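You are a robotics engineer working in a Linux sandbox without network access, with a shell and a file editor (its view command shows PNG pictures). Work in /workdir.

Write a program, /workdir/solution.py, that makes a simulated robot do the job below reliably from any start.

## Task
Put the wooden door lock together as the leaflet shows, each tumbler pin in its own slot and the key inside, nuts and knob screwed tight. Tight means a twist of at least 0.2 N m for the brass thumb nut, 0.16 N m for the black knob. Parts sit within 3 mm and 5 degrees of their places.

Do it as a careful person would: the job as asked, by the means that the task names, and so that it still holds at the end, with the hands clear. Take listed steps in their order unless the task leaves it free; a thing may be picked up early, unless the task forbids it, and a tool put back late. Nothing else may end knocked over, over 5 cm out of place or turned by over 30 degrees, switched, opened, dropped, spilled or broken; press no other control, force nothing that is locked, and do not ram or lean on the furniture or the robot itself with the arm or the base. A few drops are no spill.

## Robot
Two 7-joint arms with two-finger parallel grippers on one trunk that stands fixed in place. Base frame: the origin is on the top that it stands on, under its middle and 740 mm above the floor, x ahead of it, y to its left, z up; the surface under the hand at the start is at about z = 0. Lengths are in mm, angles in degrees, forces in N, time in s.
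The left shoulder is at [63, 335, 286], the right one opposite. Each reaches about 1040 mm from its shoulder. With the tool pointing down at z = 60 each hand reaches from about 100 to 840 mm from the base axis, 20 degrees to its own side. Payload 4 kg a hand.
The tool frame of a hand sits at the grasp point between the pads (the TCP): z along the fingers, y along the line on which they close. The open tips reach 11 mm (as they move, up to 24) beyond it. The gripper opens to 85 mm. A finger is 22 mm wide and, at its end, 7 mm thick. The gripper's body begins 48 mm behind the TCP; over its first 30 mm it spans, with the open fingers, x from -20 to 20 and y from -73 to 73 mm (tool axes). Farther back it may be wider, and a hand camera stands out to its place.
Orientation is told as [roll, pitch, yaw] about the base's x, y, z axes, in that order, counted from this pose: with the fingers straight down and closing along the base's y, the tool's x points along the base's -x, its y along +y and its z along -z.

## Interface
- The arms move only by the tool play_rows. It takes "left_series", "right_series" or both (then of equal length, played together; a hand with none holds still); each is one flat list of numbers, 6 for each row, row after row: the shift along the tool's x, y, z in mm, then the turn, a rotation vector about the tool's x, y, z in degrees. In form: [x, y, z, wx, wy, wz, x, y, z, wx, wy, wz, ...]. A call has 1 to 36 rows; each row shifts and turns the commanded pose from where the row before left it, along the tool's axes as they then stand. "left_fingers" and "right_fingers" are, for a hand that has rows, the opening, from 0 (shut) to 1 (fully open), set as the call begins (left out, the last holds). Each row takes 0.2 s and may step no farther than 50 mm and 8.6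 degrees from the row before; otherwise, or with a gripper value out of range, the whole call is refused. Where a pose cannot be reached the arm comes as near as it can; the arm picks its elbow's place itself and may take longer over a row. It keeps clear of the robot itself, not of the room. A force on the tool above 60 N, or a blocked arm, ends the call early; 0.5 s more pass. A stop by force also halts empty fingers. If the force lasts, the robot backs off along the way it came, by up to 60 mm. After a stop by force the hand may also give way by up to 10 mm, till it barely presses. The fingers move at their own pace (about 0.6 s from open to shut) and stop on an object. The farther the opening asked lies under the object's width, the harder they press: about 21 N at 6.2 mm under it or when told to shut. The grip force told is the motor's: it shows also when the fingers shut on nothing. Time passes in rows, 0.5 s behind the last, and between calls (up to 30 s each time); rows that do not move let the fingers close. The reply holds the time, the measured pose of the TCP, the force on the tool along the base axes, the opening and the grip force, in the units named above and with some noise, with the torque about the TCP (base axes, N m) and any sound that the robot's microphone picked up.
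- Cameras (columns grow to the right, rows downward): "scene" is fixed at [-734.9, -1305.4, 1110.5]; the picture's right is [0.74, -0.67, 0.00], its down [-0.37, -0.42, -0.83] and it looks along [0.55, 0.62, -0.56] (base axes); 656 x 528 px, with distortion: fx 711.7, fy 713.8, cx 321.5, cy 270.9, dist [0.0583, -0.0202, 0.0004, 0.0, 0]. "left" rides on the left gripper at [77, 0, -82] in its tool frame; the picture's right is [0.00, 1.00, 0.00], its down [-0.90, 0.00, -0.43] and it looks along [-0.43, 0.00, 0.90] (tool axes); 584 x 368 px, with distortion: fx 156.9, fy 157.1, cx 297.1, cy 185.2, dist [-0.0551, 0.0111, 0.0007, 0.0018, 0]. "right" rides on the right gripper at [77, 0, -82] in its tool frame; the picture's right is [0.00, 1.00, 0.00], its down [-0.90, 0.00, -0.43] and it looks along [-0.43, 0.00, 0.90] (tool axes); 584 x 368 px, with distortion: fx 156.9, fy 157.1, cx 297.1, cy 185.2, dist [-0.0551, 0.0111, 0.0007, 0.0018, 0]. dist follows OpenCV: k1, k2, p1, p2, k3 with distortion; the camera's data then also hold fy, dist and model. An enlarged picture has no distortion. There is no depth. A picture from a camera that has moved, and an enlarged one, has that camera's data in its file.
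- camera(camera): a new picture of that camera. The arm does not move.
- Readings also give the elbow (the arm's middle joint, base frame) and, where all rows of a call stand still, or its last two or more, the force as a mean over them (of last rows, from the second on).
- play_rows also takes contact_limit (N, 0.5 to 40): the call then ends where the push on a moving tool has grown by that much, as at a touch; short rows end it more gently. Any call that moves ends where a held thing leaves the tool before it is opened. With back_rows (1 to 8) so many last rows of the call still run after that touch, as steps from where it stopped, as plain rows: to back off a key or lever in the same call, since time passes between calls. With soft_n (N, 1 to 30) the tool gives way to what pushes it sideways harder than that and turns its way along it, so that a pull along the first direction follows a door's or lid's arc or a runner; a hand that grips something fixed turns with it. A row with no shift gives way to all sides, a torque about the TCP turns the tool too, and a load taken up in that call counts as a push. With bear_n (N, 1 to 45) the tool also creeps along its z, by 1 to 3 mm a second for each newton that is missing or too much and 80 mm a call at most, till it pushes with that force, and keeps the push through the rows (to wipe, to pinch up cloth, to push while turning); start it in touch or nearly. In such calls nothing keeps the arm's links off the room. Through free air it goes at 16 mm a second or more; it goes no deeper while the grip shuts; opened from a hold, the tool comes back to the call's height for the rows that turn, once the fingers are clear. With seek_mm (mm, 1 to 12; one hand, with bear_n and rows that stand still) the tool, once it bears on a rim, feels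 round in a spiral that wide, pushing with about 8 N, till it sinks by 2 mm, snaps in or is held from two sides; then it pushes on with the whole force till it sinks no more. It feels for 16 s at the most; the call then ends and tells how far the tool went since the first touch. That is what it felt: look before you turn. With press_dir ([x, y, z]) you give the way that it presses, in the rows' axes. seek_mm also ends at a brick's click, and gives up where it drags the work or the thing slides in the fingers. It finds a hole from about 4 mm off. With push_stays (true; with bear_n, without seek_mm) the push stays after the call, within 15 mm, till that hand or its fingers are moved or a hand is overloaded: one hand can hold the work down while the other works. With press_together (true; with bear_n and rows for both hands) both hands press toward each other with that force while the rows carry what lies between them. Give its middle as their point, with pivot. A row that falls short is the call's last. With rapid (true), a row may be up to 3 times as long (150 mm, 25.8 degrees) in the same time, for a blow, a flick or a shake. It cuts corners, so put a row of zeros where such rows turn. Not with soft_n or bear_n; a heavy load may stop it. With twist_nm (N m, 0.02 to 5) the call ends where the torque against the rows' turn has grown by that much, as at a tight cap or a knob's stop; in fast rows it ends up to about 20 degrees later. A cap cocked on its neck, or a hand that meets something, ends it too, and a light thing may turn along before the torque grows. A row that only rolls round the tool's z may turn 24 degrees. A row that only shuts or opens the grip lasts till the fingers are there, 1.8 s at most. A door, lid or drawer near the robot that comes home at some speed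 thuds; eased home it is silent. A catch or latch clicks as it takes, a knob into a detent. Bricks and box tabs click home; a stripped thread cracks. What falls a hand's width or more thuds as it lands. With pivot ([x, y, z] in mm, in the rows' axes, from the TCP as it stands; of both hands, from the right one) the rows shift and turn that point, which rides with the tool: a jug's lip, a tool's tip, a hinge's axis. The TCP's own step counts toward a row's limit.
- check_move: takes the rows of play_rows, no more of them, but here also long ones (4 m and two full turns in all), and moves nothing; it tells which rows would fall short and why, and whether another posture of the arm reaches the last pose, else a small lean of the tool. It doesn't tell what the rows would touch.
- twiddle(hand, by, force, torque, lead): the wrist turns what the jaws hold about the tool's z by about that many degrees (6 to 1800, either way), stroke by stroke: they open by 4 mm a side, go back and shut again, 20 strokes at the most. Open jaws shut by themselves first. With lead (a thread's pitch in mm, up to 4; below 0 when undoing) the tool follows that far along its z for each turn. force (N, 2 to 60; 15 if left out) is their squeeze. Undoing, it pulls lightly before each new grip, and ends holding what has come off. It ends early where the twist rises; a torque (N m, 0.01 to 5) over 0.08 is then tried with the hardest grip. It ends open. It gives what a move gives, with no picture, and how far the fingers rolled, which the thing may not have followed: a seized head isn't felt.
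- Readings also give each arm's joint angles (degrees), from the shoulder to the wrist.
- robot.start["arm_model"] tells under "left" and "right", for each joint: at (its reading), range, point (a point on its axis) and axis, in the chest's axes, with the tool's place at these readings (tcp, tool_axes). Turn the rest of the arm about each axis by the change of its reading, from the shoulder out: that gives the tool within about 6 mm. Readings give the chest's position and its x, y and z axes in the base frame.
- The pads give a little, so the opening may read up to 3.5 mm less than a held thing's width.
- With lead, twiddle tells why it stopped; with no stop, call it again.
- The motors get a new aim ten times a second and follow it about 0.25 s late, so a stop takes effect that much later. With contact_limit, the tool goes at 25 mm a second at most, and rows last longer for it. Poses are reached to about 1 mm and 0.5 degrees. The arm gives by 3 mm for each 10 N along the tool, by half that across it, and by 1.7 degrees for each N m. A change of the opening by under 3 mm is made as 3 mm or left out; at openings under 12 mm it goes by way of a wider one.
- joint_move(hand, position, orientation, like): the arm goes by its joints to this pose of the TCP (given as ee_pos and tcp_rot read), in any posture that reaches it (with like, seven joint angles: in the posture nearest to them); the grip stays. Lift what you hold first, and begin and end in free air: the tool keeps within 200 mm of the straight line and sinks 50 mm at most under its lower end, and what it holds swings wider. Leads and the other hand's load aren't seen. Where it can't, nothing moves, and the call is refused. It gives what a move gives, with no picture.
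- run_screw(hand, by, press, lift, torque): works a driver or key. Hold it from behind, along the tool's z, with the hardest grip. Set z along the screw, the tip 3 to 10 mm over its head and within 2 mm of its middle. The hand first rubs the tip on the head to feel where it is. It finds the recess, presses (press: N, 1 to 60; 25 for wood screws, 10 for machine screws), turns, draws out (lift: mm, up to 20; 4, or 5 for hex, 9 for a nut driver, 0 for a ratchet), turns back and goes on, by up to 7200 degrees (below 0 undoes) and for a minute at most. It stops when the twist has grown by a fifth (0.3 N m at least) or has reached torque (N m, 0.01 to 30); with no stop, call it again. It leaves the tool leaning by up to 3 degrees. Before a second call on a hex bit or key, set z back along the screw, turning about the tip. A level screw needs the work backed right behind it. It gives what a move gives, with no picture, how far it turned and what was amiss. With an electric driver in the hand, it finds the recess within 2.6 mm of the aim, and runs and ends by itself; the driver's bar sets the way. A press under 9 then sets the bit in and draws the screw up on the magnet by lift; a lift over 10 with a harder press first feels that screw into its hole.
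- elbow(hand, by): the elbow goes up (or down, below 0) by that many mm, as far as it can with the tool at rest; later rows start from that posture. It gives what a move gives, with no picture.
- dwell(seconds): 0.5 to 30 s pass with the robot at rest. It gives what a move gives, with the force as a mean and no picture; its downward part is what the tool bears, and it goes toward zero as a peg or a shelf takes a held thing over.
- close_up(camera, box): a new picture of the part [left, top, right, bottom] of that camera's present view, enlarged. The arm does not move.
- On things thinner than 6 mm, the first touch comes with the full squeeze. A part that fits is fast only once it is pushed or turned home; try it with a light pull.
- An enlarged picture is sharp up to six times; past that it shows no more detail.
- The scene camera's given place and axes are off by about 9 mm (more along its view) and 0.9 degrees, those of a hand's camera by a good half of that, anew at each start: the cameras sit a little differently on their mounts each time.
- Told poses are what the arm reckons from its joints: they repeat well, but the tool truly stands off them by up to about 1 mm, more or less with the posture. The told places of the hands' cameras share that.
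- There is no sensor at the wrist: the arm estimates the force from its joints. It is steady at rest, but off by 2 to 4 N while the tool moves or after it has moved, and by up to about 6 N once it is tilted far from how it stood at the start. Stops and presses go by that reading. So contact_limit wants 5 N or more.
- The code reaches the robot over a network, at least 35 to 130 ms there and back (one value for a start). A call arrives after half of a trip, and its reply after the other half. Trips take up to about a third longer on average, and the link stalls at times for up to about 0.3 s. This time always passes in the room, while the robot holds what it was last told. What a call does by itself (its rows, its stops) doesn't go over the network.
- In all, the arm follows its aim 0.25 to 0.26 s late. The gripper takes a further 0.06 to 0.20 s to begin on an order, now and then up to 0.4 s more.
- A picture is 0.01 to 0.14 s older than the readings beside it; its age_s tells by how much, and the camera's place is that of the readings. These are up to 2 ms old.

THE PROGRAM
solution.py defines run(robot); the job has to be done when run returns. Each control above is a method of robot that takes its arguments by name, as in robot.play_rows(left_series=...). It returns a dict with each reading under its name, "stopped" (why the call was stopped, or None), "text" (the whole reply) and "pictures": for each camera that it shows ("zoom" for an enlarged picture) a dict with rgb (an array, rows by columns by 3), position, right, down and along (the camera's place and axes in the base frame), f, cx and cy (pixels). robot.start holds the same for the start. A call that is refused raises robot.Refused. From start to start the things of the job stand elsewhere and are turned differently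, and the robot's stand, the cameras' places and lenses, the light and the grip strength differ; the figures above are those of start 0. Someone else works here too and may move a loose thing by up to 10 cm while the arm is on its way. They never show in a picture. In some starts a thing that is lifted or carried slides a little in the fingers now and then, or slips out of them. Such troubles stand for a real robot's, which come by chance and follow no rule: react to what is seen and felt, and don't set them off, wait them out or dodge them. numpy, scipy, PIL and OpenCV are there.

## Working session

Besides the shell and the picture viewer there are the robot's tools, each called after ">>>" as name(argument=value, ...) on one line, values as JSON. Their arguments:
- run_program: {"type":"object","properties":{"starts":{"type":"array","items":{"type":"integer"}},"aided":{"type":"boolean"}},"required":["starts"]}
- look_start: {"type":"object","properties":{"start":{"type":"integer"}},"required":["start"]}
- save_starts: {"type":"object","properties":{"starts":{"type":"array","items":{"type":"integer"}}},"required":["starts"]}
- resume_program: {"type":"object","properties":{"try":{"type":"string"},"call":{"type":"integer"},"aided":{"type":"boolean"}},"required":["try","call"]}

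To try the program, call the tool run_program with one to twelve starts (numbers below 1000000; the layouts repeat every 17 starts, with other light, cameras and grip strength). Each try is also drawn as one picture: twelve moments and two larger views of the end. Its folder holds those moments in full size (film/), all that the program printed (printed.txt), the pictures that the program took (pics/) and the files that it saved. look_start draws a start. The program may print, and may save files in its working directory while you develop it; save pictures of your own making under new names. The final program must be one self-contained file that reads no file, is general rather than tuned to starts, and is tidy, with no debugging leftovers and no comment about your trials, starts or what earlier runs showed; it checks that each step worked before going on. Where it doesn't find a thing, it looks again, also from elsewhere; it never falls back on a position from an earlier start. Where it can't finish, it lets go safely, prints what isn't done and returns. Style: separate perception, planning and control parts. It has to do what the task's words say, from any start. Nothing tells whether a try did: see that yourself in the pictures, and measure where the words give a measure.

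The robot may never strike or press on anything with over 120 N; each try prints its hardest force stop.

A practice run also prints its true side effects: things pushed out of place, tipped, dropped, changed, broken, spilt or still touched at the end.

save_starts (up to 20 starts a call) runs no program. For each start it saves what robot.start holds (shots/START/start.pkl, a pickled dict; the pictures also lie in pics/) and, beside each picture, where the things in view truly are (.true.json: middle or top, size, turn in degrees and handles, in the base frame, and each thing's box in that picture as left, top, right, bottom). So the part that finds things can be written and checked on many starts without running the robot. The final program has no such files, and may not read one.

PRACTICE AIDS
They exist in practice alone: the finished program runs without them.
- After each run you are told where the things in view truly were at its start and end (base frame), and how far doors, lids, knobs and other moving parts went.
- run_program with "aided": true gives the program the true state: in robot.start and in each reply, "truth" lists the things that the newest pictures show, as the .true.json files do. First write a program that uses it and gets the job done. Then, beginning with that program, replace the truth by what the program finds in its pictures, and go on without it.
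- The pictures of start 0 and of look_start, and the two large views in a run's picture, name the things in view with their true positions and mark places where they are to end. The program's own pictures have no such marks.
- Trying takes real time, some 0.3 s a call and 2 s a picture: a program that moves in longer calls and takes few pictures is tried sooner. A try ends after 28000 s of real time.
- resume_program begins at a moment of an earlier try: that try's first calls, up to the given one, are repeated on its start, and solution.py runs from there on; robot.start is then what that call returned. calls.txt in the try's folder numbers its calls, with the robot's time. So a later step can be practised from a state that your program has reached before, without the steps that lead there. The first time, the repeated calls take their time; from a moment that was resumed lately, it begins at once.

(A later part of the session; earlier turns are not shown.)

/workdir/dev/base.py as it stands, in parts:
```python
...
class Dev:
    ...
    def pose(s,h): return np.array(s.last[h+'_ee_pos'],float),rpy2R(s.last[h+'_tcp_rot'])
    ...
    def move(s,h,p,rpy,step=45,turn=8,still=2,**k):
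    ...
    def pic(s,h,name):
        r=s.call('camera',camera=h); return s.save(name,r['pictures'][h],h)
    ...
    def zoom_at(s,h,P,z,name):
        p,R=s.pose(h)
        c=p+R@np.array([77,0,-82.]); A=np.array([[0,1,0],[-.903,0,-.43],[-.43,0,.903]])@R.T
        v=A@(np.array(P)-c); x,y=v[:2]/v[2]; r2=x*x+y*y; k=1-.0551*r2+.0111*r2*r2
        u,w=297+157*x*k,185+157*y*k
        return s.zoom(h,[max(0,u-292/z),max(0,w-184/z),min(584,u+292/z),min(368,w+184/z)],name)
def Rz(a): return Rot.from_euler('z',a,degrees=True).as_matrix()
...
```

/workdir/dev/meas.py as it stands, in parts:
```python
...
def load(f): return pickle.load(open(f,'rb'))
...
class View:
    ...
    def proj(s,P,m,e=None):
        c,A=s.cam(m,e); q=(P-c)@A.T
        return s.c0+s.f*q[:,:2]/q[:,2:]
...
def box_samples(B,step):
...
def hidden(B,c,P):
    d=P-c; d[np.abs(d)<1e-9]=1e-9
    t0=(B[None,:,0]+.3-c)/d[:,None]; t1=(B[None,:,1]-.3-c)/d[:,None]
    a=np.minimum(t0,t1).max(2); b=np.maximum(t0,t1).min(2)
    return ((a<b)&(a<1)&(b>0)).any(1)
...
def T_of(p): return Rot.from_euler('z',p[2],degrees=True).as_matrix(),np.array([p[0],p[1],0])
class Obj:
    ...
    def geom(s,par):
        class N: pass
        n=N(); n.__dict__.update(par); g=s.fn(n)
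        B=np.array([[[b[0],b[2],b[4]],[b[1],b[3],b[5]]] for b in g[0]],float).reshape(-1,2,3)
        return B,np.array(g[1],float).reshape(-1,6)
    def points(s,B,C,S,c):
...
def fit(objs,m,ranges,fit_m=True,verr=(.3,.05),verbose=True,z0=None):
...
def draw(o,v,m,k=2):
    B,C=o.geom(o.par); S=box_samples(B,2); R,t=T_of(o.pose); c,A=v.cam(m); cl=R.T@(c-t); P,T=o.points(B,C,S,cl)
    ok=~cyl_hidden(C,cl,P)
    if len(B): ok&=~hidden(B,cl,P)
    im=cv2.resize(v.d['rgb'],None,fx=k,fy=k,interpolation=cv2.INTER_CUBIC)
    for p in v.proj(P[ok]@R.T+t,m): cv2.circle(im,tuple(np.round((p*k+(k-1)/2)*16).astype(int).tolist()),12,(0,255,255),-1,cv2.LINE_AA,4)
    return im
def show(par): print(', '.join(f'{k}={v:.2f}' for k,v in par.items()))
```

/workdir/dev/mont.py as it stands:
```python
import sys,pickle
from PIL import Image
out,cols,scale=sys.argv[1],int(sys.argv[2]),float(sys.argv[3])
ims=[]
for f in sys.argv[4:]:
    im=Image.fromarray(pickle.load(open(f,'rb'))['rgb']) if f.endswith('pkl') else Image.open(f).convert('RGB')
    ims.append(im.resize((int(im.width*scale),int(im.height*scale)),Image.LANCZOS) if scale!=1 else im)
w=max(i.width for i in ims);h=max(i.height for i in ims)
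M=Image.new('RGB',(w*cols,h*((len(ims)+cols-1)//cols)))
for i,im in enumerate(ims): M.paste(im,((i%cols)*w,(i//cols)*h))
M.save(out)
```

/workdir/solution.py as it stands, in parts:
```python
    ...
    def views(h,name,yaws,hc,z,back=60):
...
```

View /workdir/pics/m.png

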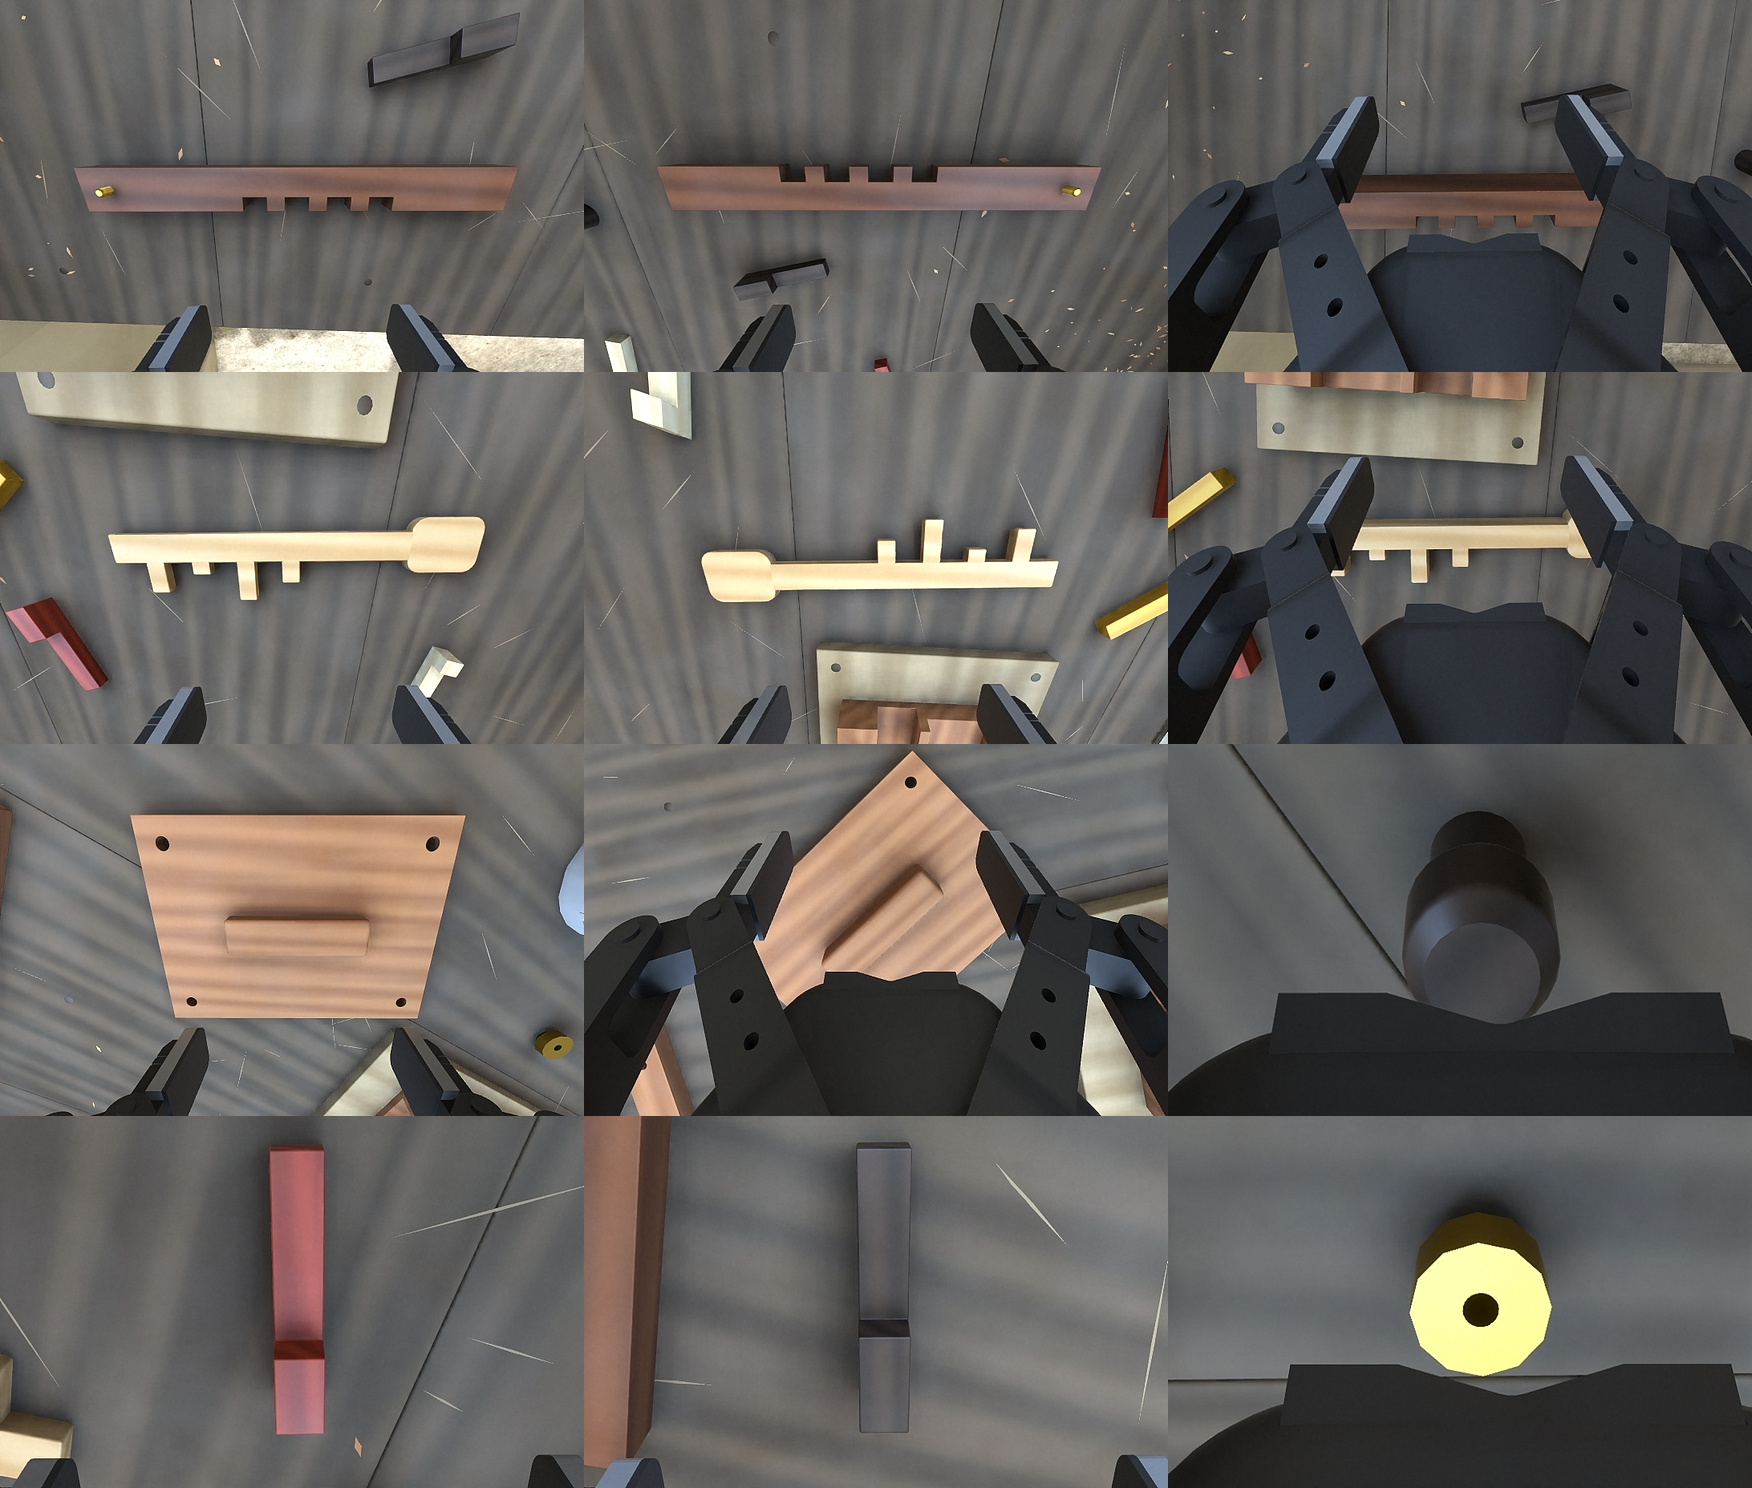

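```bash
cd /workdir/dev; cat > m_parts.py <<'E'
from m_lock import *
import glob
D='/workdir/runs/005_start0/'
def vs(p): return [View(load(f)) for f in sorted(glob.glob(D+p+'_?.pkl'))]
def bar(n):
    B=[(-n.l,n.l,-n.w,n.nv,0,n.h),(-n.l,n.n0-n.nw,n.nv,n.w,0,n.h),(n.n0+90+n.nw,n.l,n.nv,n.w,0,n.h)]+[(n.n0+30*i+n.nw,n.n0+30*i+30-n.nw,n.nv,n.w,0,n.h) for i in range(3)]
    return B,[(n.su,n.sv,n.sr,n.h,n.sz,1)]
def pin(n): return [(-n.w,n.w,-n.l,n.hv,0,n.h),(-n.w,n.w,n.hv,n.l,0,n.H)],[]
def key(n):
    return [(n.u0,n.u1,n.v0,n.v1,0,n.h),(n.hu,n.u0,n.hv0,n.hv1,0,n.h)]+[(n.t0+30*i-n.tw,n.t0+30*i+n.tw,n.v1,t,0,n.h) for i,t in enumerate((n.ta,n.tb,n.tc,n.td))],[]
def board(n): return [(-n.l,n.l,-n.w,n.w,0,n.h),(-n.hl,n.hl,-n.hw,n.hw,n.h,n.H)],[(a*n.su,b*n.sv,n.r,0,n.h,0) for a in (1,-1) for b in (1,-1)]
def nut(n): return [],[(0,0,n.r,0,n.h,1),(0,0,n.ri,0,n.h,0)]
def knob(n): return [],[(0,0,n.rn,0,n.z0,1),(0,0,n.r,n.z1,n.z2,1),(0,0,n.rt,n.z2,n.h,0)]
L=[Obj(bar,dict(l=150,w=15,nv=5,h=25,n0=-30,nw=7.7,su=135,sv=0,sr=3,sz=35),[447,275,3],vs('notched_bar_left'))]
for c,p,hv in (('red',[469,53,-162],16),('cream',[180,76,168],22),('black',[366,193,105],10),('yellow',[500,-41,-51],22)):
    L.append(Obj(pin,dict(w=7,l=38,hv=hv,h=12,H=24),p,vs(c+'_pin_left'),step=2))
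L.append(Obj(key,dict(u0=-75,u1=119.5,v0=-17,v1=1,h=12,hu=-119.5,hv0=-26,hv1=10,t0=0,tw=5.5,ta=14,tb=26,tc=9,td=20),[295,-24,4],vs('toothed_key_left'),step=2))
Rr=[Obj(board,dict(l=105,w=75,h=12,hl=45,hw=10,H=29,su=88,sv=59,r=4),[216,-513,-59],vs('lock_board_right')),
   Obj(nut,dict(r=12.8,ri=3.2,h=14),[489,-383,0],vs('brass_nut_right')),
   Obj(knob,dict(rn=9,z0=10,r=14,z1=13,z2=27,rt=10,h=32),[207,239,0],vs('black_knob_right')),
   Obj(lock,dict(par,top=49,fz=23,rz=31,ribz=31,kz=35.4,sz=72.5,pz=15,zt=0),[345.45,-239,-89.95],[View(load(f'/workdir/runs/004_start0/v{i}_z.pkl')) for i in range(8)]+[vs('lock_body_right')[1]],fixed=['zt'])]
if __name__=='__main__':
    if sys.argv[1]=='L':
        m=np.zeros(6); m=fit(L[1:5],m,[25,15,8,5]); m=fit(L,m,[12,8,5,3,2]); O=L
        ims=[draw(L[0],L[0].views[2],m,1),draw(L[5],L[5].views[2],m,1)]+[draw(o,o.views[4],m,1) for o in L[1:5]]
    else:
        m=fit(Rr,np.array([0,-2.66,-4.6,-.26,0,0]),[8,6,4,3,2]); O=Rr
        ims=[draw(o,o.views[k],m,1) for o in Rr[:3] for k in (0,3)]
    for o in O: print(o.pose.round(2)); show(o.par); print(np.array([v.e[:3] for v in o.views]).round(1).tolist())
    cv2.imwrite('/workdir/pics/m%s.png'%sys.argv[1],np.vstack([np.hstack(ims[:3]),np.hstack(ims[3:])])[...,::-1])
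E
export OMP_NUM_THREADS=1; python3 m_parts.py L > /tmp/L.txt & python3 m_parts.py R; wait; cat /tmp/L.txt; python3 mont.py ../pics/m.png 1 1 ../pics/mL.png ../pics/mR.png
```

```text
r 8 n 8159 med 0.186 m [ 0.31 -2.61 -4.38 -0.2   0.02 -0.01]
r 6 n 8186 med 0.154 m [ 0.36 -2.63 -3.77 -0.21  0.02 -0.01]
r 4 n 8211 med 0.132 m [ 0.17 -2.64 -4.3  -0.24  0.02 -0.01]
r 3 n 8156 med 0.12 m [ 0.1  -2.65 -4.55 -0.24  0.01 -0.01]
r 2 n 8125 med 0.114 m [ 0.06 -2.66 -4.79 -0.24  0.01 -0.01]
[ 216.89 -513.26  -59.2 ]
l=105.47, w=75.30, h=10.48, hl=49.49, hw=12.55, H=25.16, su=88.51, sv=59.35, r=4.24
[[-0.0, 0.2, -0.0], [0.1, -0.1, -0.0], [0.0, -0.1, -0.0], [-0.1, -0.1, 0.1], [-0.0, 0.0, 0.0]]
[ 489.94 -382.06    2.08]
r=12.65, ri=3.28, h=13.79
[[-0.1, -0.1, -0.1], [0.1, 0.1, 0.1], [0.1, -0.0, 0.0], [0.0, 0.0, 0.0]]
[ 2.0698e+02  2.4015e+02 -1.9000e-01]
rn=9.00, z0=10.00, r=13.91, z1=12.63, z2=27.23, rt=9.97, h=31.84
[[0.0, -0.0, 0.0], [-0.0, 0.0, -0.0], [-0.0, 0.0, 0.0], [0.0, -0.0, -0.0]]
[ 345.42 -238.97  -89.93]
zt=0.00, pu=150.07, pv=94.92, pz=15.07, bu=105.06, bv=75.01, fz=23.24, iu=72.24, iu2=72.22, iu3=72.17, c0=-45.71, rz=31.29, top=49.08, c1=-14.34, c2=-14.35, wv=62.76, k1=40.28, k0=-7.22, kz=35.50, ribz=31.33, a0=-52.68, a1=-37.34, b0=-22.73, b1=-7.35, e0=7.31, e1=22.60, d0=37.36, d1=52.64, su=88.20, sv=59.17, sr=2.74, sz=72.53, hu=135.67, hv=80.31, hr=3.90
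[[-0.0, 0.2, 0.1], [-0.3, 0.0, 0.0], [-0.0, 0.0, 0.0], [0.1, 0.0, 0.1], [0.0, 0.0, -0.0], [0.0, -0.1, 0.0], [0.1, -0.1, -0.1], [0.1, -0.0, -0.1], [-0.0, 0.1, -0.0]]
r 25 n 3550 med 0.529 m [-4.63 -5.47 16.84  0.19 -1.61  1.73]
r 15 n 2155 med 0.339 m [-9.32 -9.82 25.31 -0.22 -3.85  6.06]
r 8 n 1375 med 0.455 m [-10.3   -9.69  24.43  -0.7   -3.72   4.97]
r 5 n 1350 med 0.411 m [-9.4  -6.51 24.3  -0.54 -2.15  1.42]
r 12 n 4094 med 0.603 m [-7.11 -3.97 15.82 -0.79 -0.94 -0.  ]
r 8 n 4164 med 0.33 m [-3.23 -3.91 10.82 -0.08 -0.86 -0.09]
r 5 n 4739 med 0.185 m [-1.93 -3.49  9.83  0.23 -0.69 -0.2 ]Traceback (most recent call last):
  File "/workdir/dev/m_parts.py", line 24, in <module>
    m=np.zeros(6); m=fit(L[1:5],m,[25,15,8,5]); m=fit(L,m,[12,8,5,3,2]); O=L
                                                  ~~~^^^^^^^^^^^^^^^^^^
  File "/workdir/dev/meas.py", line 94, in fit
    c,A=v.cam(m); cl=R.T@(c-t); P,T=o.points(B,C,o.S,cl); W=P@R.T+t
                                    ~~~~~~~~^^^^^^^^^^^^
  File "/workdir/dev/meas.py", line 77, in points
    return np.concatenate(P),np.concatenate(T)
           ~~~~~~~~~~~~~~^^^
ValueError: need at least one array to concatenate
Traceback (most recent call last):
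  File "/workdir/dev/mont.py", line 6, in <module>
    im=Image.fromarray(pickle.load(open(f,'rb'))['rgb']) if f.endswith('pkl') else Image.open(f).convert('RGB')
                                                                                   ~~~~~~~~~~^^^
FileNotFoundError: [Errno 2] No such file or directory: '../pics/mL.png'
```

View /workdir/pics/m.png

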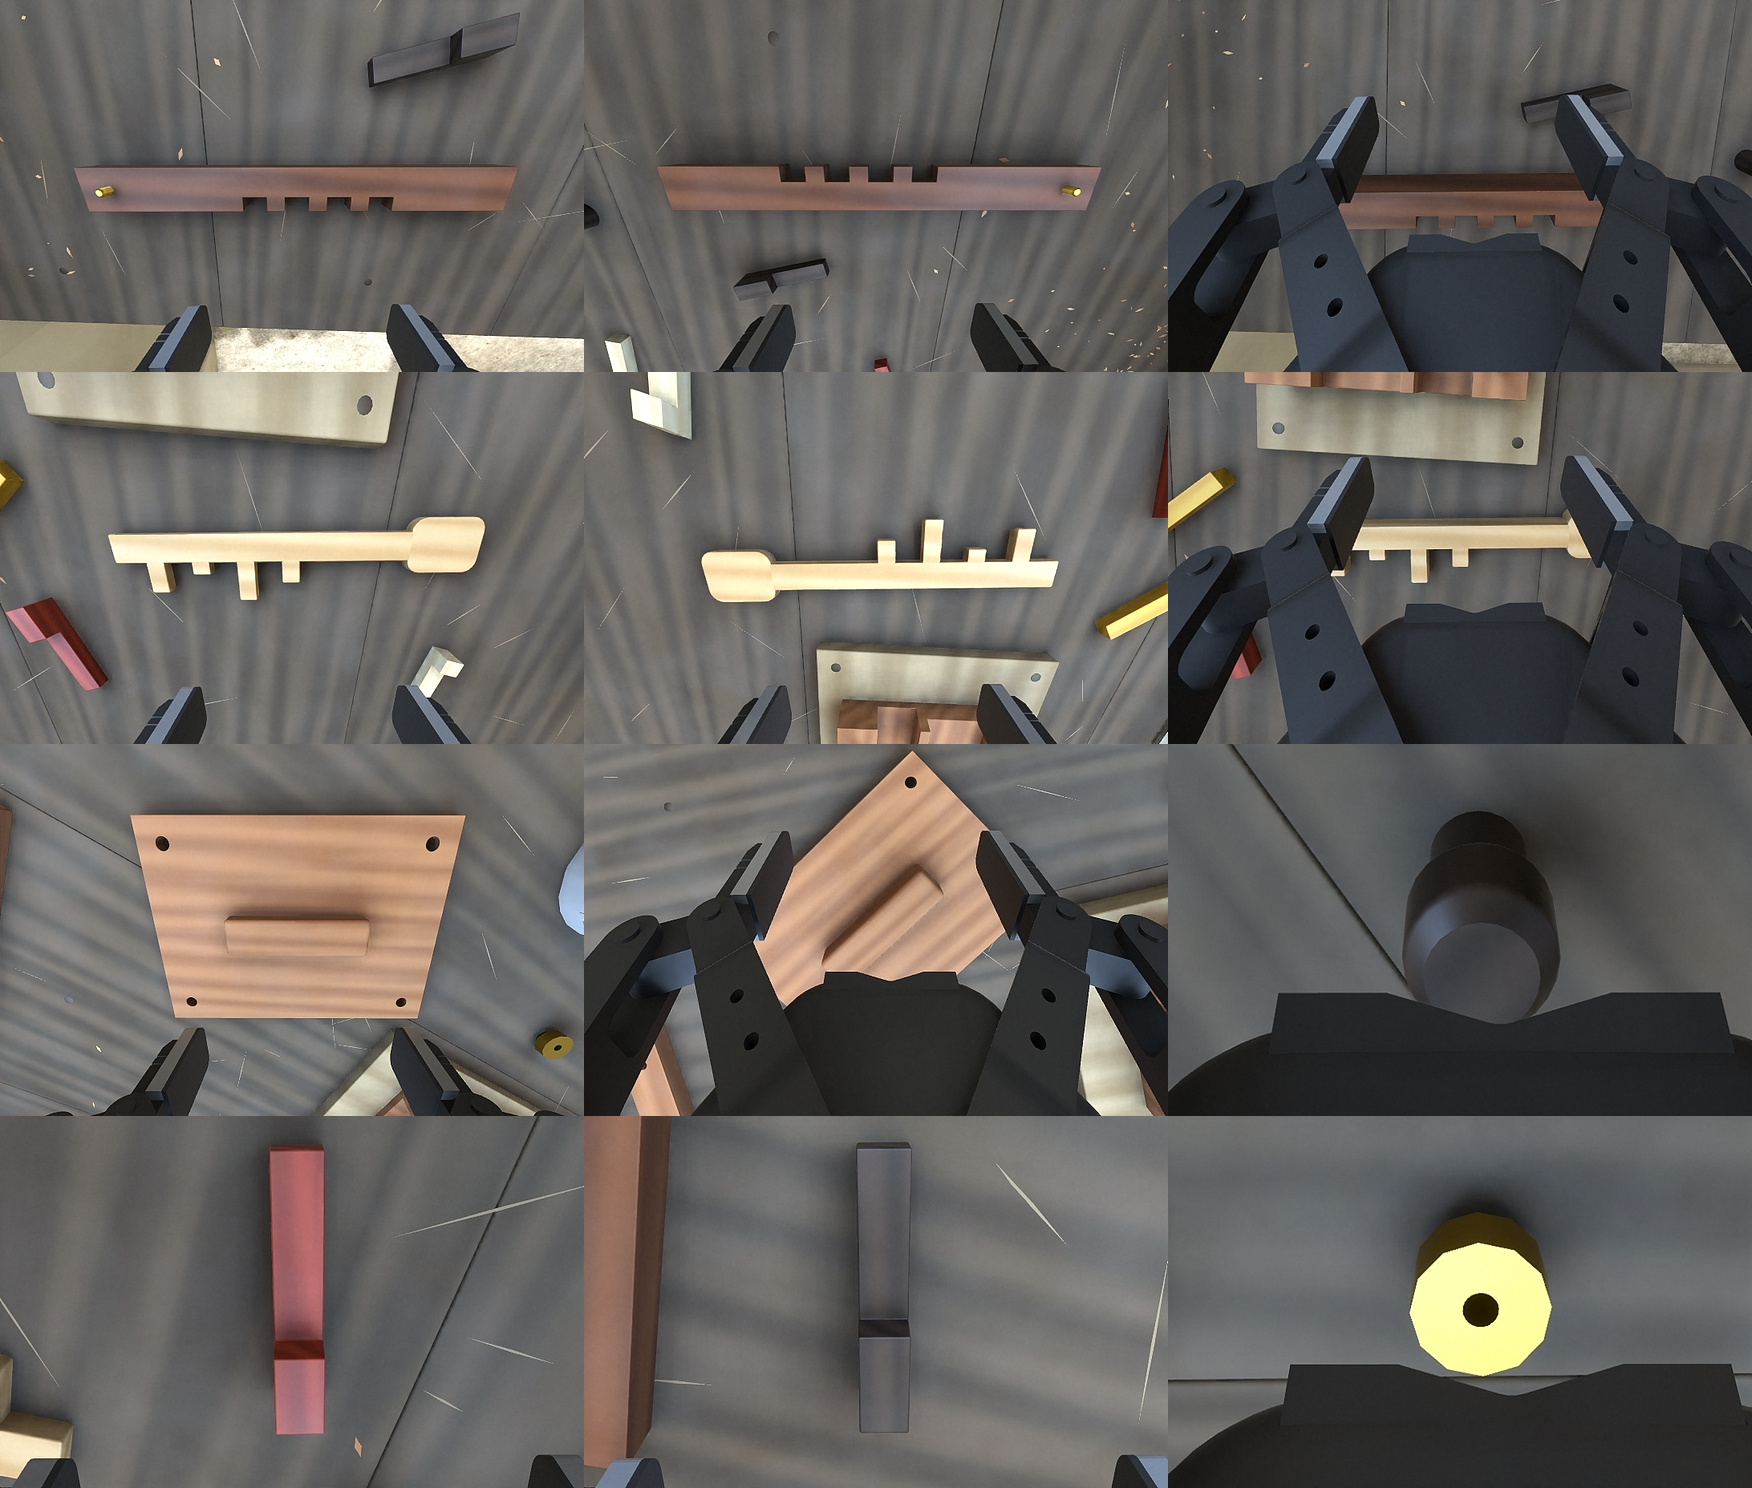

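```bash
cd /workdir/dev; cat > t.py <<'E'
from m_parts import *
# coarse mount search on the pins' outlines
def score(m):
    s=0
    for o,v,W,N,G in pre:
        uv=v.proj(W,m).astype(np.float32)
        gx=cv2.remap(G[0],uv[:,:1],uv[:,1:],cv2.INTER_LINEAR)[:,0]; gy=cv2.remap(G[1],uv[:,:1],uv[:,1:],cv2.INTER_LINEAR)[:,0]
        s+=np.sqrt(np.linalg.norm(gx*N[:,:1]+gy*N[:,1:],axis=1)).mean()
    return s
pre=[]
for o in L[1:5]:
    B,C=o.geom(o.par); S=box_samples(B,3); R,t=T_of(o.pose)
    for v in o.views:
        c,A=v.cam(np.zeros(6)); cl=R.T@(c-t); P,T=o.points(B,C,S,cl); ok=~hidden(B,cl,P); W=P[ok]@R.T+t
        tt=v.proj(W+T[ok]@R.T,np.zeros(6))-v.proj(W,np.zeros(6)); tt/=np.linalg.norm(tt,axis=1)[:,None]
        b=cv2.GaussianBlur(v.img,(0,0),2.5); pre.append((o,v,W,np.stack([tt[:,1],-tt[:,0]],1),(cv2.Sobel(b,-1,1,0),cv2.Sobel(b,-1,0,1))))
best=max(((score(np.array([x,y,z,0,0,0.])),x,y,z) for x in range(-8,9) for y in range(-8,9) for z in (-6,0,6))); print(best)
m=np.array([*best[1:],0,0,0.])
for o in L[1:5]: o.free=['hv']
m=fit(L[1:5],m,[10,6,4])
for o in L[1:5]: o.free=['hv','h','w']
L[0].free=['nv','h','n0','su','nw']; L[5].free=[k for k in L[5].par if k not in('h','hu','hv0')]
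m=fit(L,m,[12,8,5,3])
for o in L: o.free=[k for k in o.par if not(o is L[5] and k in('hu','hv0'))]
m=fit(L,m,[3,2,2])
for o in L: print(o.pose.round(2)); show(o.par)
ims=[draw(L[0],L[0].views[2],m,1),draw(L[5],L[5].views[2],m,1)]+[draw(o,o.views[4],m,1) for o in L[1:5]]
cv2.imwrite('/workdir/pics/mL.png',np.vstack([np.hstack(ims[:3]),np.hstack(ims[3:])])[...,::-1])
E
export OMP_NUM_THREADS=1; python3 t.py;  python3 mont.py ../pics/m.png 1 1 ../pics/mL.png ../pics/mR.png
```

```text
(np.float64(185.65898624782454), -1, -2, -6)
r 10 n 3694 med 0.331 m [-1.94 -1.31 -3.73  0.    0.19 -1.32]
r 6 n 3703 med 0.297 m [-1.78 -3.61 -3.32  0.13 -0.76  0.33]
r 4 n 3738 med 0.286 m [-1.75 -4.85 -3.14  0.18 -1.26  1.17]
r 12 n 6792 med 0.368 m [-2.39 -3.3  -2.94 -0.02 -0.6  -0.26]
r 8 n 6625 med 0.285 m [-1.92 -3.07 -2.69  0.15 -0.52 -0.34]
r 5 n 6632 med 0.235 m [-1.69 -3.11 -2.58  0.23 -0.53 -0.3 ]
r 3 n 6608 med 0.193 m [-1.52 -3.08 -2.52  0.3  -0.52 -0.31]
r 3 n 6592 med 0.18 m [-1.67 -2.96 -1.53  0.34 -0.48 -0.38]
r 2 n 6401 med 0.16 m [-1.47 -2.87 -1.47  0.41 -0.44 -0.39]
r 2 n 6399 med 0.158 m [-1.45 -2.87 -1.47  0.41 -0.44 -0.39]
[441.66 275.61   2.7 ]
l=144.80, w=14.77, nv=4.84, h=23.04, n0=-24.60, nw=8.61, su=140.63, sv=-0.21, sr=2.55, sz=37.84
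[ 469.09   53.35 -161.54]
w=6.80, l=37.77, hv=14.18, h=11.72, H=23.60
[180.77  76.44 167.92]
w=6.94, l=37.88, hv=26.16, h=11.61, H=23.57
[366.29 193.82 104.97]
w=6.68, l=37.79, hv=8.09, h=11.76, H=23.81
[500.62 -40.52 -50.77]
w=6.94, l=37.88, hv=20.16, h=11.53, H=23.55
[295.14 -23.44   4.14]
u0=-74.69, u1=119.47, v0=-17.82, v1=-0.27, h=11.04, hu=-119.50, hv0=-26.00, hv1=7.85, t0=3.78, tw=5.78, ta=13.68, tb=25.65, tc=7.64, td=19.77
```

View /workdir/pics/m.png

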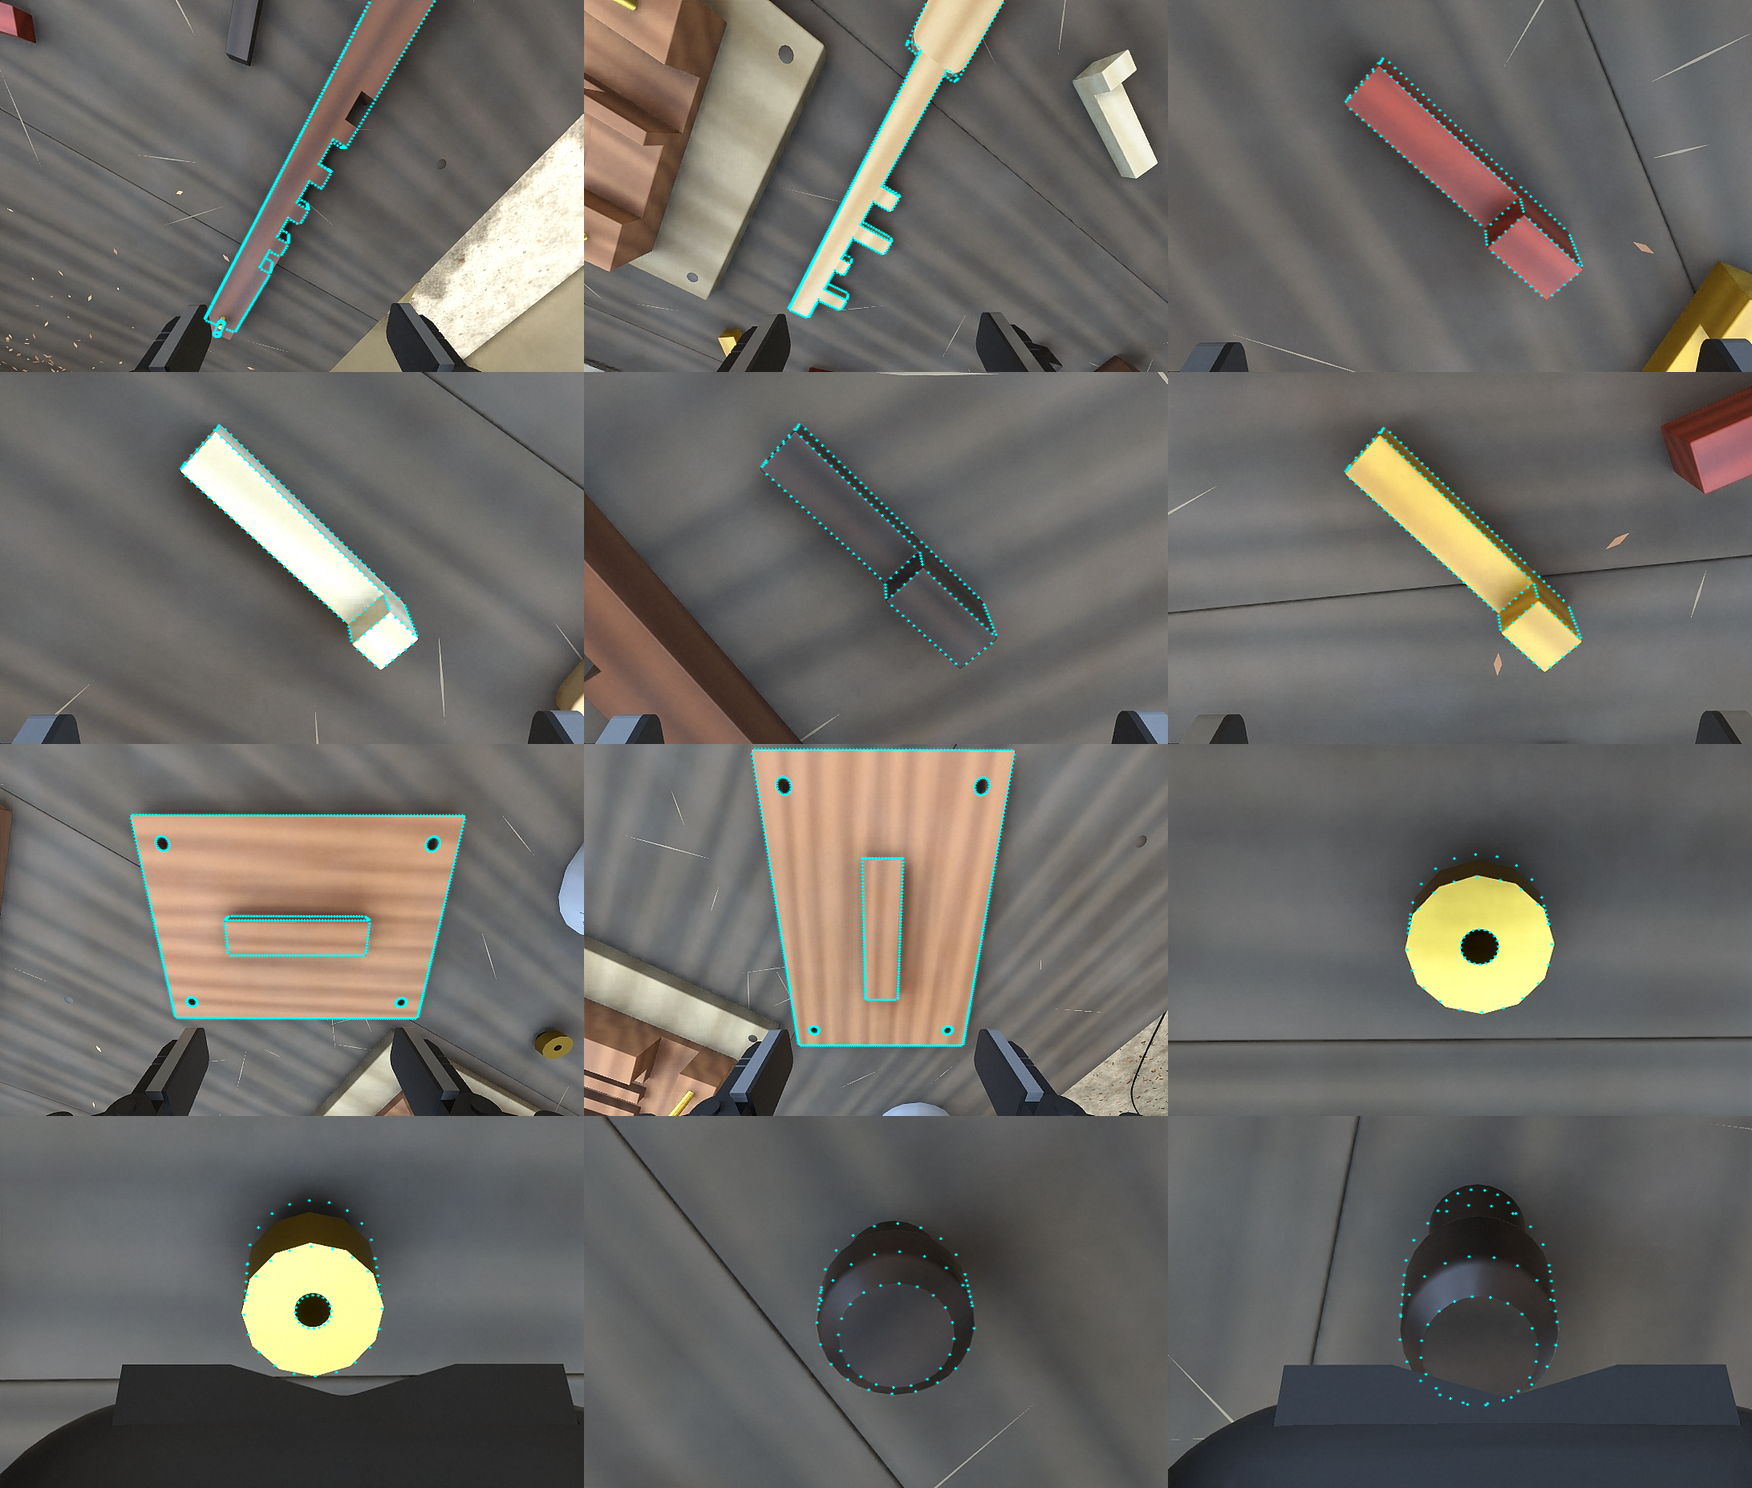

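```bash
cd /workdir/dev; cat > t.py <<'E'
from m_parts import *
m=np.array([-1.45,-2.87,-2.4,.41,-.44,-.39])
for o,hv,p in zip(L[1:5],(14,26,8,20),([469.09,53.35,-161.54],[180.77,76.44,167.92],[366.29,193.82,104.97],[500.62,-40.52,-50.77])): o.par['hv']=hv; o.pose=np.array(p); o.free=['w','l','h','hv']
L[0].par.update(n0=-60,h=24,su=135); L[0].pose=np.array([447,275.8,2.7])
def key(n):
    return [(n.u0,n.u1,n.v0,n.v1,0,n.h),(n.hu,n.u0,n.hv0,n.hv1,0,n.hh)]+[(n.t0+30*i-n.tw,n.t0+30*i+n.tw,n.v1,t,0,n.th) for i,t in enumerate((n.ta,n.tb,n.tc,n.td))],[]
L[5]=Obj(key,dict(u0=-74.7,u1=119.5,v0=-18,v1=0,h=11.5,hh=11.6,th=11.4,hu=-119.5,hv0=-26,hv1=8,t0=3.8,tw=6,ta=14,tb=26,tc=8,td=20),[295.14,-23.44,4.14],L[5].views,step=2,fixed=['t0','v1'])
m=fit(L,m,[8,5,3,2,2])
for o in L: print(o.pose.round(2)); show(o.par)
def nut(n): return [],[(0,0,n.r,n.z1,n.h,1),(0,0,n.ri,0,n.h,0),(0,0,n.rc,0,n.z1,1)]
o=Obj(nut,dict(r=12.7,ri=3.3,h=14,z1=4,rc=8),[489.9,-382,0],Rr[1].views,fixed=['rc'])
fit([o],np.array([.06,-2.66,-4.8,-.24,0,0]),[8,5,3,2],fit_m=False); show(o.par)
ims=[draw(L[0],L[0].views[1],m,2),draw(L[5],L[5].views[1],m,2)]
cv2.imwrite('/workdir/pics/m.png',np.vstack([ims[0][250:520],ims[1][230:520]])[...,::-1])
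E
export OMP_NUM_THREADS=1; python3 t.py; cd ..; cat > solution.py <<'E'
import sys,os; sys.path.insert(0,'/workdir/dev')
from base import *
def run(robot):
    d=Dev(robot)
    T={t['name']:t for t in robot.start['truth']}
    t=T['lock leaflet']; c=np.array(t['centre']); Rl=Rz(t['yaw'])
    W=lambda u,s: c*[1,1,0]+Rl@[u,-96+s*.454,s*.891]
    h='right'
    d.move('left',np.array(robot.start['left_ee_pos'])+[-60,150,0],[0,0,0])
    p=W(130,45)+Rl@[0,-60,0]; p[2]=270
    d.move(h,p,[0,0,0]); p[2]=170;  d.move(h,p+[-50,0,0],[0,-20,0])
    d.zoom_at(h,W(130,45),3,'above'); d.zoom_at(h,W(130,45),5,'above2')
    d.move(h,p+[-30,100,90],[0,-35,0])
    d.zoom_at(h,W(130,200),4.5,'p3');d.zoom_at(h,W(-130,130),4.5,'p4'); d.pic(h,'full')
    d.zoom_at(h,W(0,50),4.5,'p8')
E
```

```text
r 8 n 6877 med 0.261 m [-2.71 -2.99 -1.52  0.01 -0.51 -0.22]
r 5 n 6687 med 0.227 m [-2.42 -3.   -1.64  0.1  -0.51 -0.24]
r 3 n 6681 med 0.187 m [-2.14 -2.9  -1.72  0.19 -0.46 -0.33]
r 2 n 6596 med 0.164 m [-1.97 -2.88 -1.75  0.25 -0.45 -0.36]
r 2 n 6439 med 0.16 m [-1.96 -2.88 -1.75  0.25 -0.45 -0.36]
[446.91 275.86   2.72]
l=149.96, w=14.76, nv=4.84, h=23.35, n0=-59.84, nw=8.61, su=140.69, sv=0.15, sr=4.26, sz=29.36
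[ 469.09   53.37 -161.5 ]
w=6.79, l=37.72, hv=14.15, h=11.95, H=24.00
[180.77  76.45 167.96]
w=6.92, l=37.82, hv=26.11, h=11.86, H=24.00
[366.27 193.82 105.  ]
w=6.68, l=37.78, hv=8.06, h=11.90, H=24.00
[500.62 -40.53 -50.73]
w=6.92, l=37.81, hv=20.13, h=11.78, H=24.00
[295.17 -23.71   4.17]
u0=-74.77, u1=119.48, v0=-17.55, v1=0.00, h=11.17, hh=11.13, th=11.15, hu=-119.52, hv0=-25.75, hv1=8.11, t0=3.80, tw=5.77, ta=13.96, tb=25.93, tc=7.93, td=20.05
r 8 n 180 med 0.245 m [ 0.06 -2.66 -4.8  -0.24  0.    0.  ]
r 5 n 180 med 0.242 m [ 0.06 -2.66 -4.8  -0.24  0.    0.  ]
r 3 n 180 med 0.253 m [ 0.06 -2.66 -4.8  -0.24  0.    0.  ]
r 2 n 180 med 0.223 m [ 0.06 -2.66 -4.8  -0.24  0.    0.  ]
r=12.65, ri=3.28, h=13.84, z1=4.61, rc=8.00
```

View /workdir/pics/m.png

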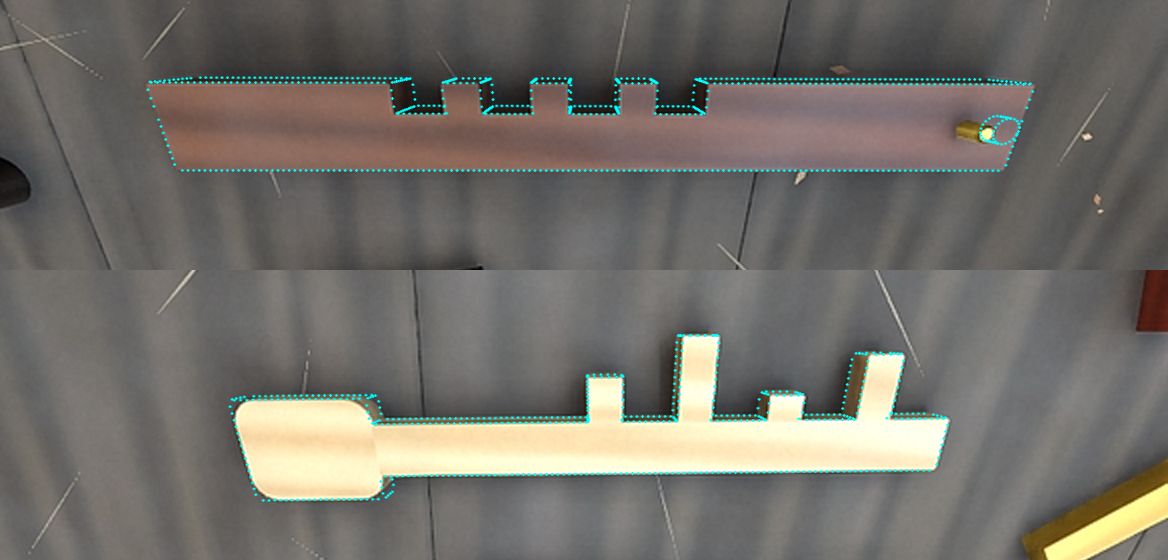

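>>> run_program(starts=[0], aided=true)

```text
start 0: the program ran to its end; ended at 7 s after 10 calls; force stops 0; side effects: none; picture: runs/006_start0/film.png
truly, at the start (base frame, mm): notched sliding bar middle [447.0, 275.0, 18.0], turned 3.0 degrees; red tumbler pin middle [469.0, 53.0, 12.0], turned -162.0 degrees; cream tumbler pin middle [180.0, 76.0, 12.0], turned 168.0 degrees; black tumbler pin middle [366.0, 193.0, 12.0], turned 105.0 degrees; yellow tumbler pin middle [500.0, -41.0, 12.0], turned -51.0 degrees; toothed wooden key middle [295.0, -24.0, 6.0], turned 4.0 degrees; lock front board middle [216.0, -513.0, 15.0], turned -59.0 degrees; brass thumb nut middle [489.0, -383.0, 7.0], turned -28.0 degrees; brass thumb nut middle [498.0, -466.0, 7.0], turned -67.0 degrees; brass thumb nut middle [498.0, -239.0, 7.0], turned -20.0 degrees; brass thumb nut middle [185.0, -256.0, 7.0], turned 135.0 degrees; black knob middle [207.0, 239.0, 16.0], turned 56.0 degrees; lock leaflet middle [678.0, -223.0, 133.0], turned -89.0 degrees
truly, at the end (base frame, mm): notched sliding bar middle [447.0, 275.0, 18.0], turned 3.0 degrees; red tumbler pin middle [469.0, 53.0, 12.0], turned -162.0 degrees; cream tumbler pin middle [180.0, 76.0, 12.0], turned 168.0 degrees; black tumbler pin middle [366.0, 193.0, 12.0], turned 105.0 degrees; yellow tumbler pin middle [500.0, -41.0, 12.0], turned -51.0 degrees; toothed wooden key middle [295.0, -24.0, 6.0], turned 4.0 degrees; lock front board middle [216.0, -513.0, 15.0], turned -59.0 degrees; brass thumb nut middle [489.0, -383.0, 7.0], turned -28.0 degrees; brass thumb nut middle [498.0, -466.0, 7.0], turned -67.0 degrees; brass thumb nut middle [498.0, -239.0, 7.0], turned -20.0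 degrees; brass thumb nut middle [185.0, -256.0, 7.0], turned 135.0 degrees; black knob middle [207.0, 239.0, 16.0], turned 56.0 degrees; lock leaflet middle [678.0, -223.0, 133.0], turned -89.0 degrees
```

```bash
cd /workdir/dev; cat > t.py <<'E'
from m_parts import *
m=np.array([-1.96,-2.88,-1.75,.25,-.45,-.36])
o=L[0]; o.par.update(n0=-60,h=23.4,su=132,nw=8.6,sz=35); o.pose=np.array([446.9,275.86,2.72]); o.free=['su','sv','sz','sr']
fit([o],m,[8,5,3,2],fit_m=False); show(o.par)
d=load('/workdir/runs/006_start0/above.pkl'); e=load('/workdir/runs/006_start0/p4.pkl');g=load('/workdir/runs/006_start0/p3.pkl')
Rl=Rz(-89); c=np.array([678,-223,0.])
def rect(d,u0,u1,s0,s1,k):
    u,s=np.meshgrid(np.arange(u0,u1,1/k),np.arange(s1,s0,-1/k)); P=c+np.stack([u,-96+s*.454,s*.891],-1).reshape(-1,3)@Rl.T
    uv=View(d).proj(P,np.array([.06,-2.66,-4.8,-.24,0,0])).reshape(*u.shape,2).astype(np.float32)
    return cv2.remap(d['rgb'],uv[...,0],uv[...,1],cv2.INTER_CUBIC)
cv2.imwrite('/workdir/pics/m.png',np.hstack([rect(d,60,210,0,100,6),rect(e,-210,-60,80,180,6)])[...,::-1])
E
export OMP_NUM_THREADS=1; python3 t.py
```

```text
r 8 n 1092 med 0.421 m [-1.96 -2.88 -1.75  0.25 -0.45 -0.36]
r 5 n 1098 med 0.371 m [-1.96 -2.88 -1.75  0.25 -0.45 -0.36]
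r 3 n 1099 med 0.303 m [-1.96 -2.88 -1.75  0.25 -0.45 -0.36]
r 2 n 1100 med 0.275 m [-1.96 -2.88 -1.75  0.25 -0.45 -0.36]
l=150.00, w=15.00, nv=5.00, h=23.40, n0=-60.00, nw=8.60, su=129.54, sv=-0.45, sr=1.64, sz=35.49
```

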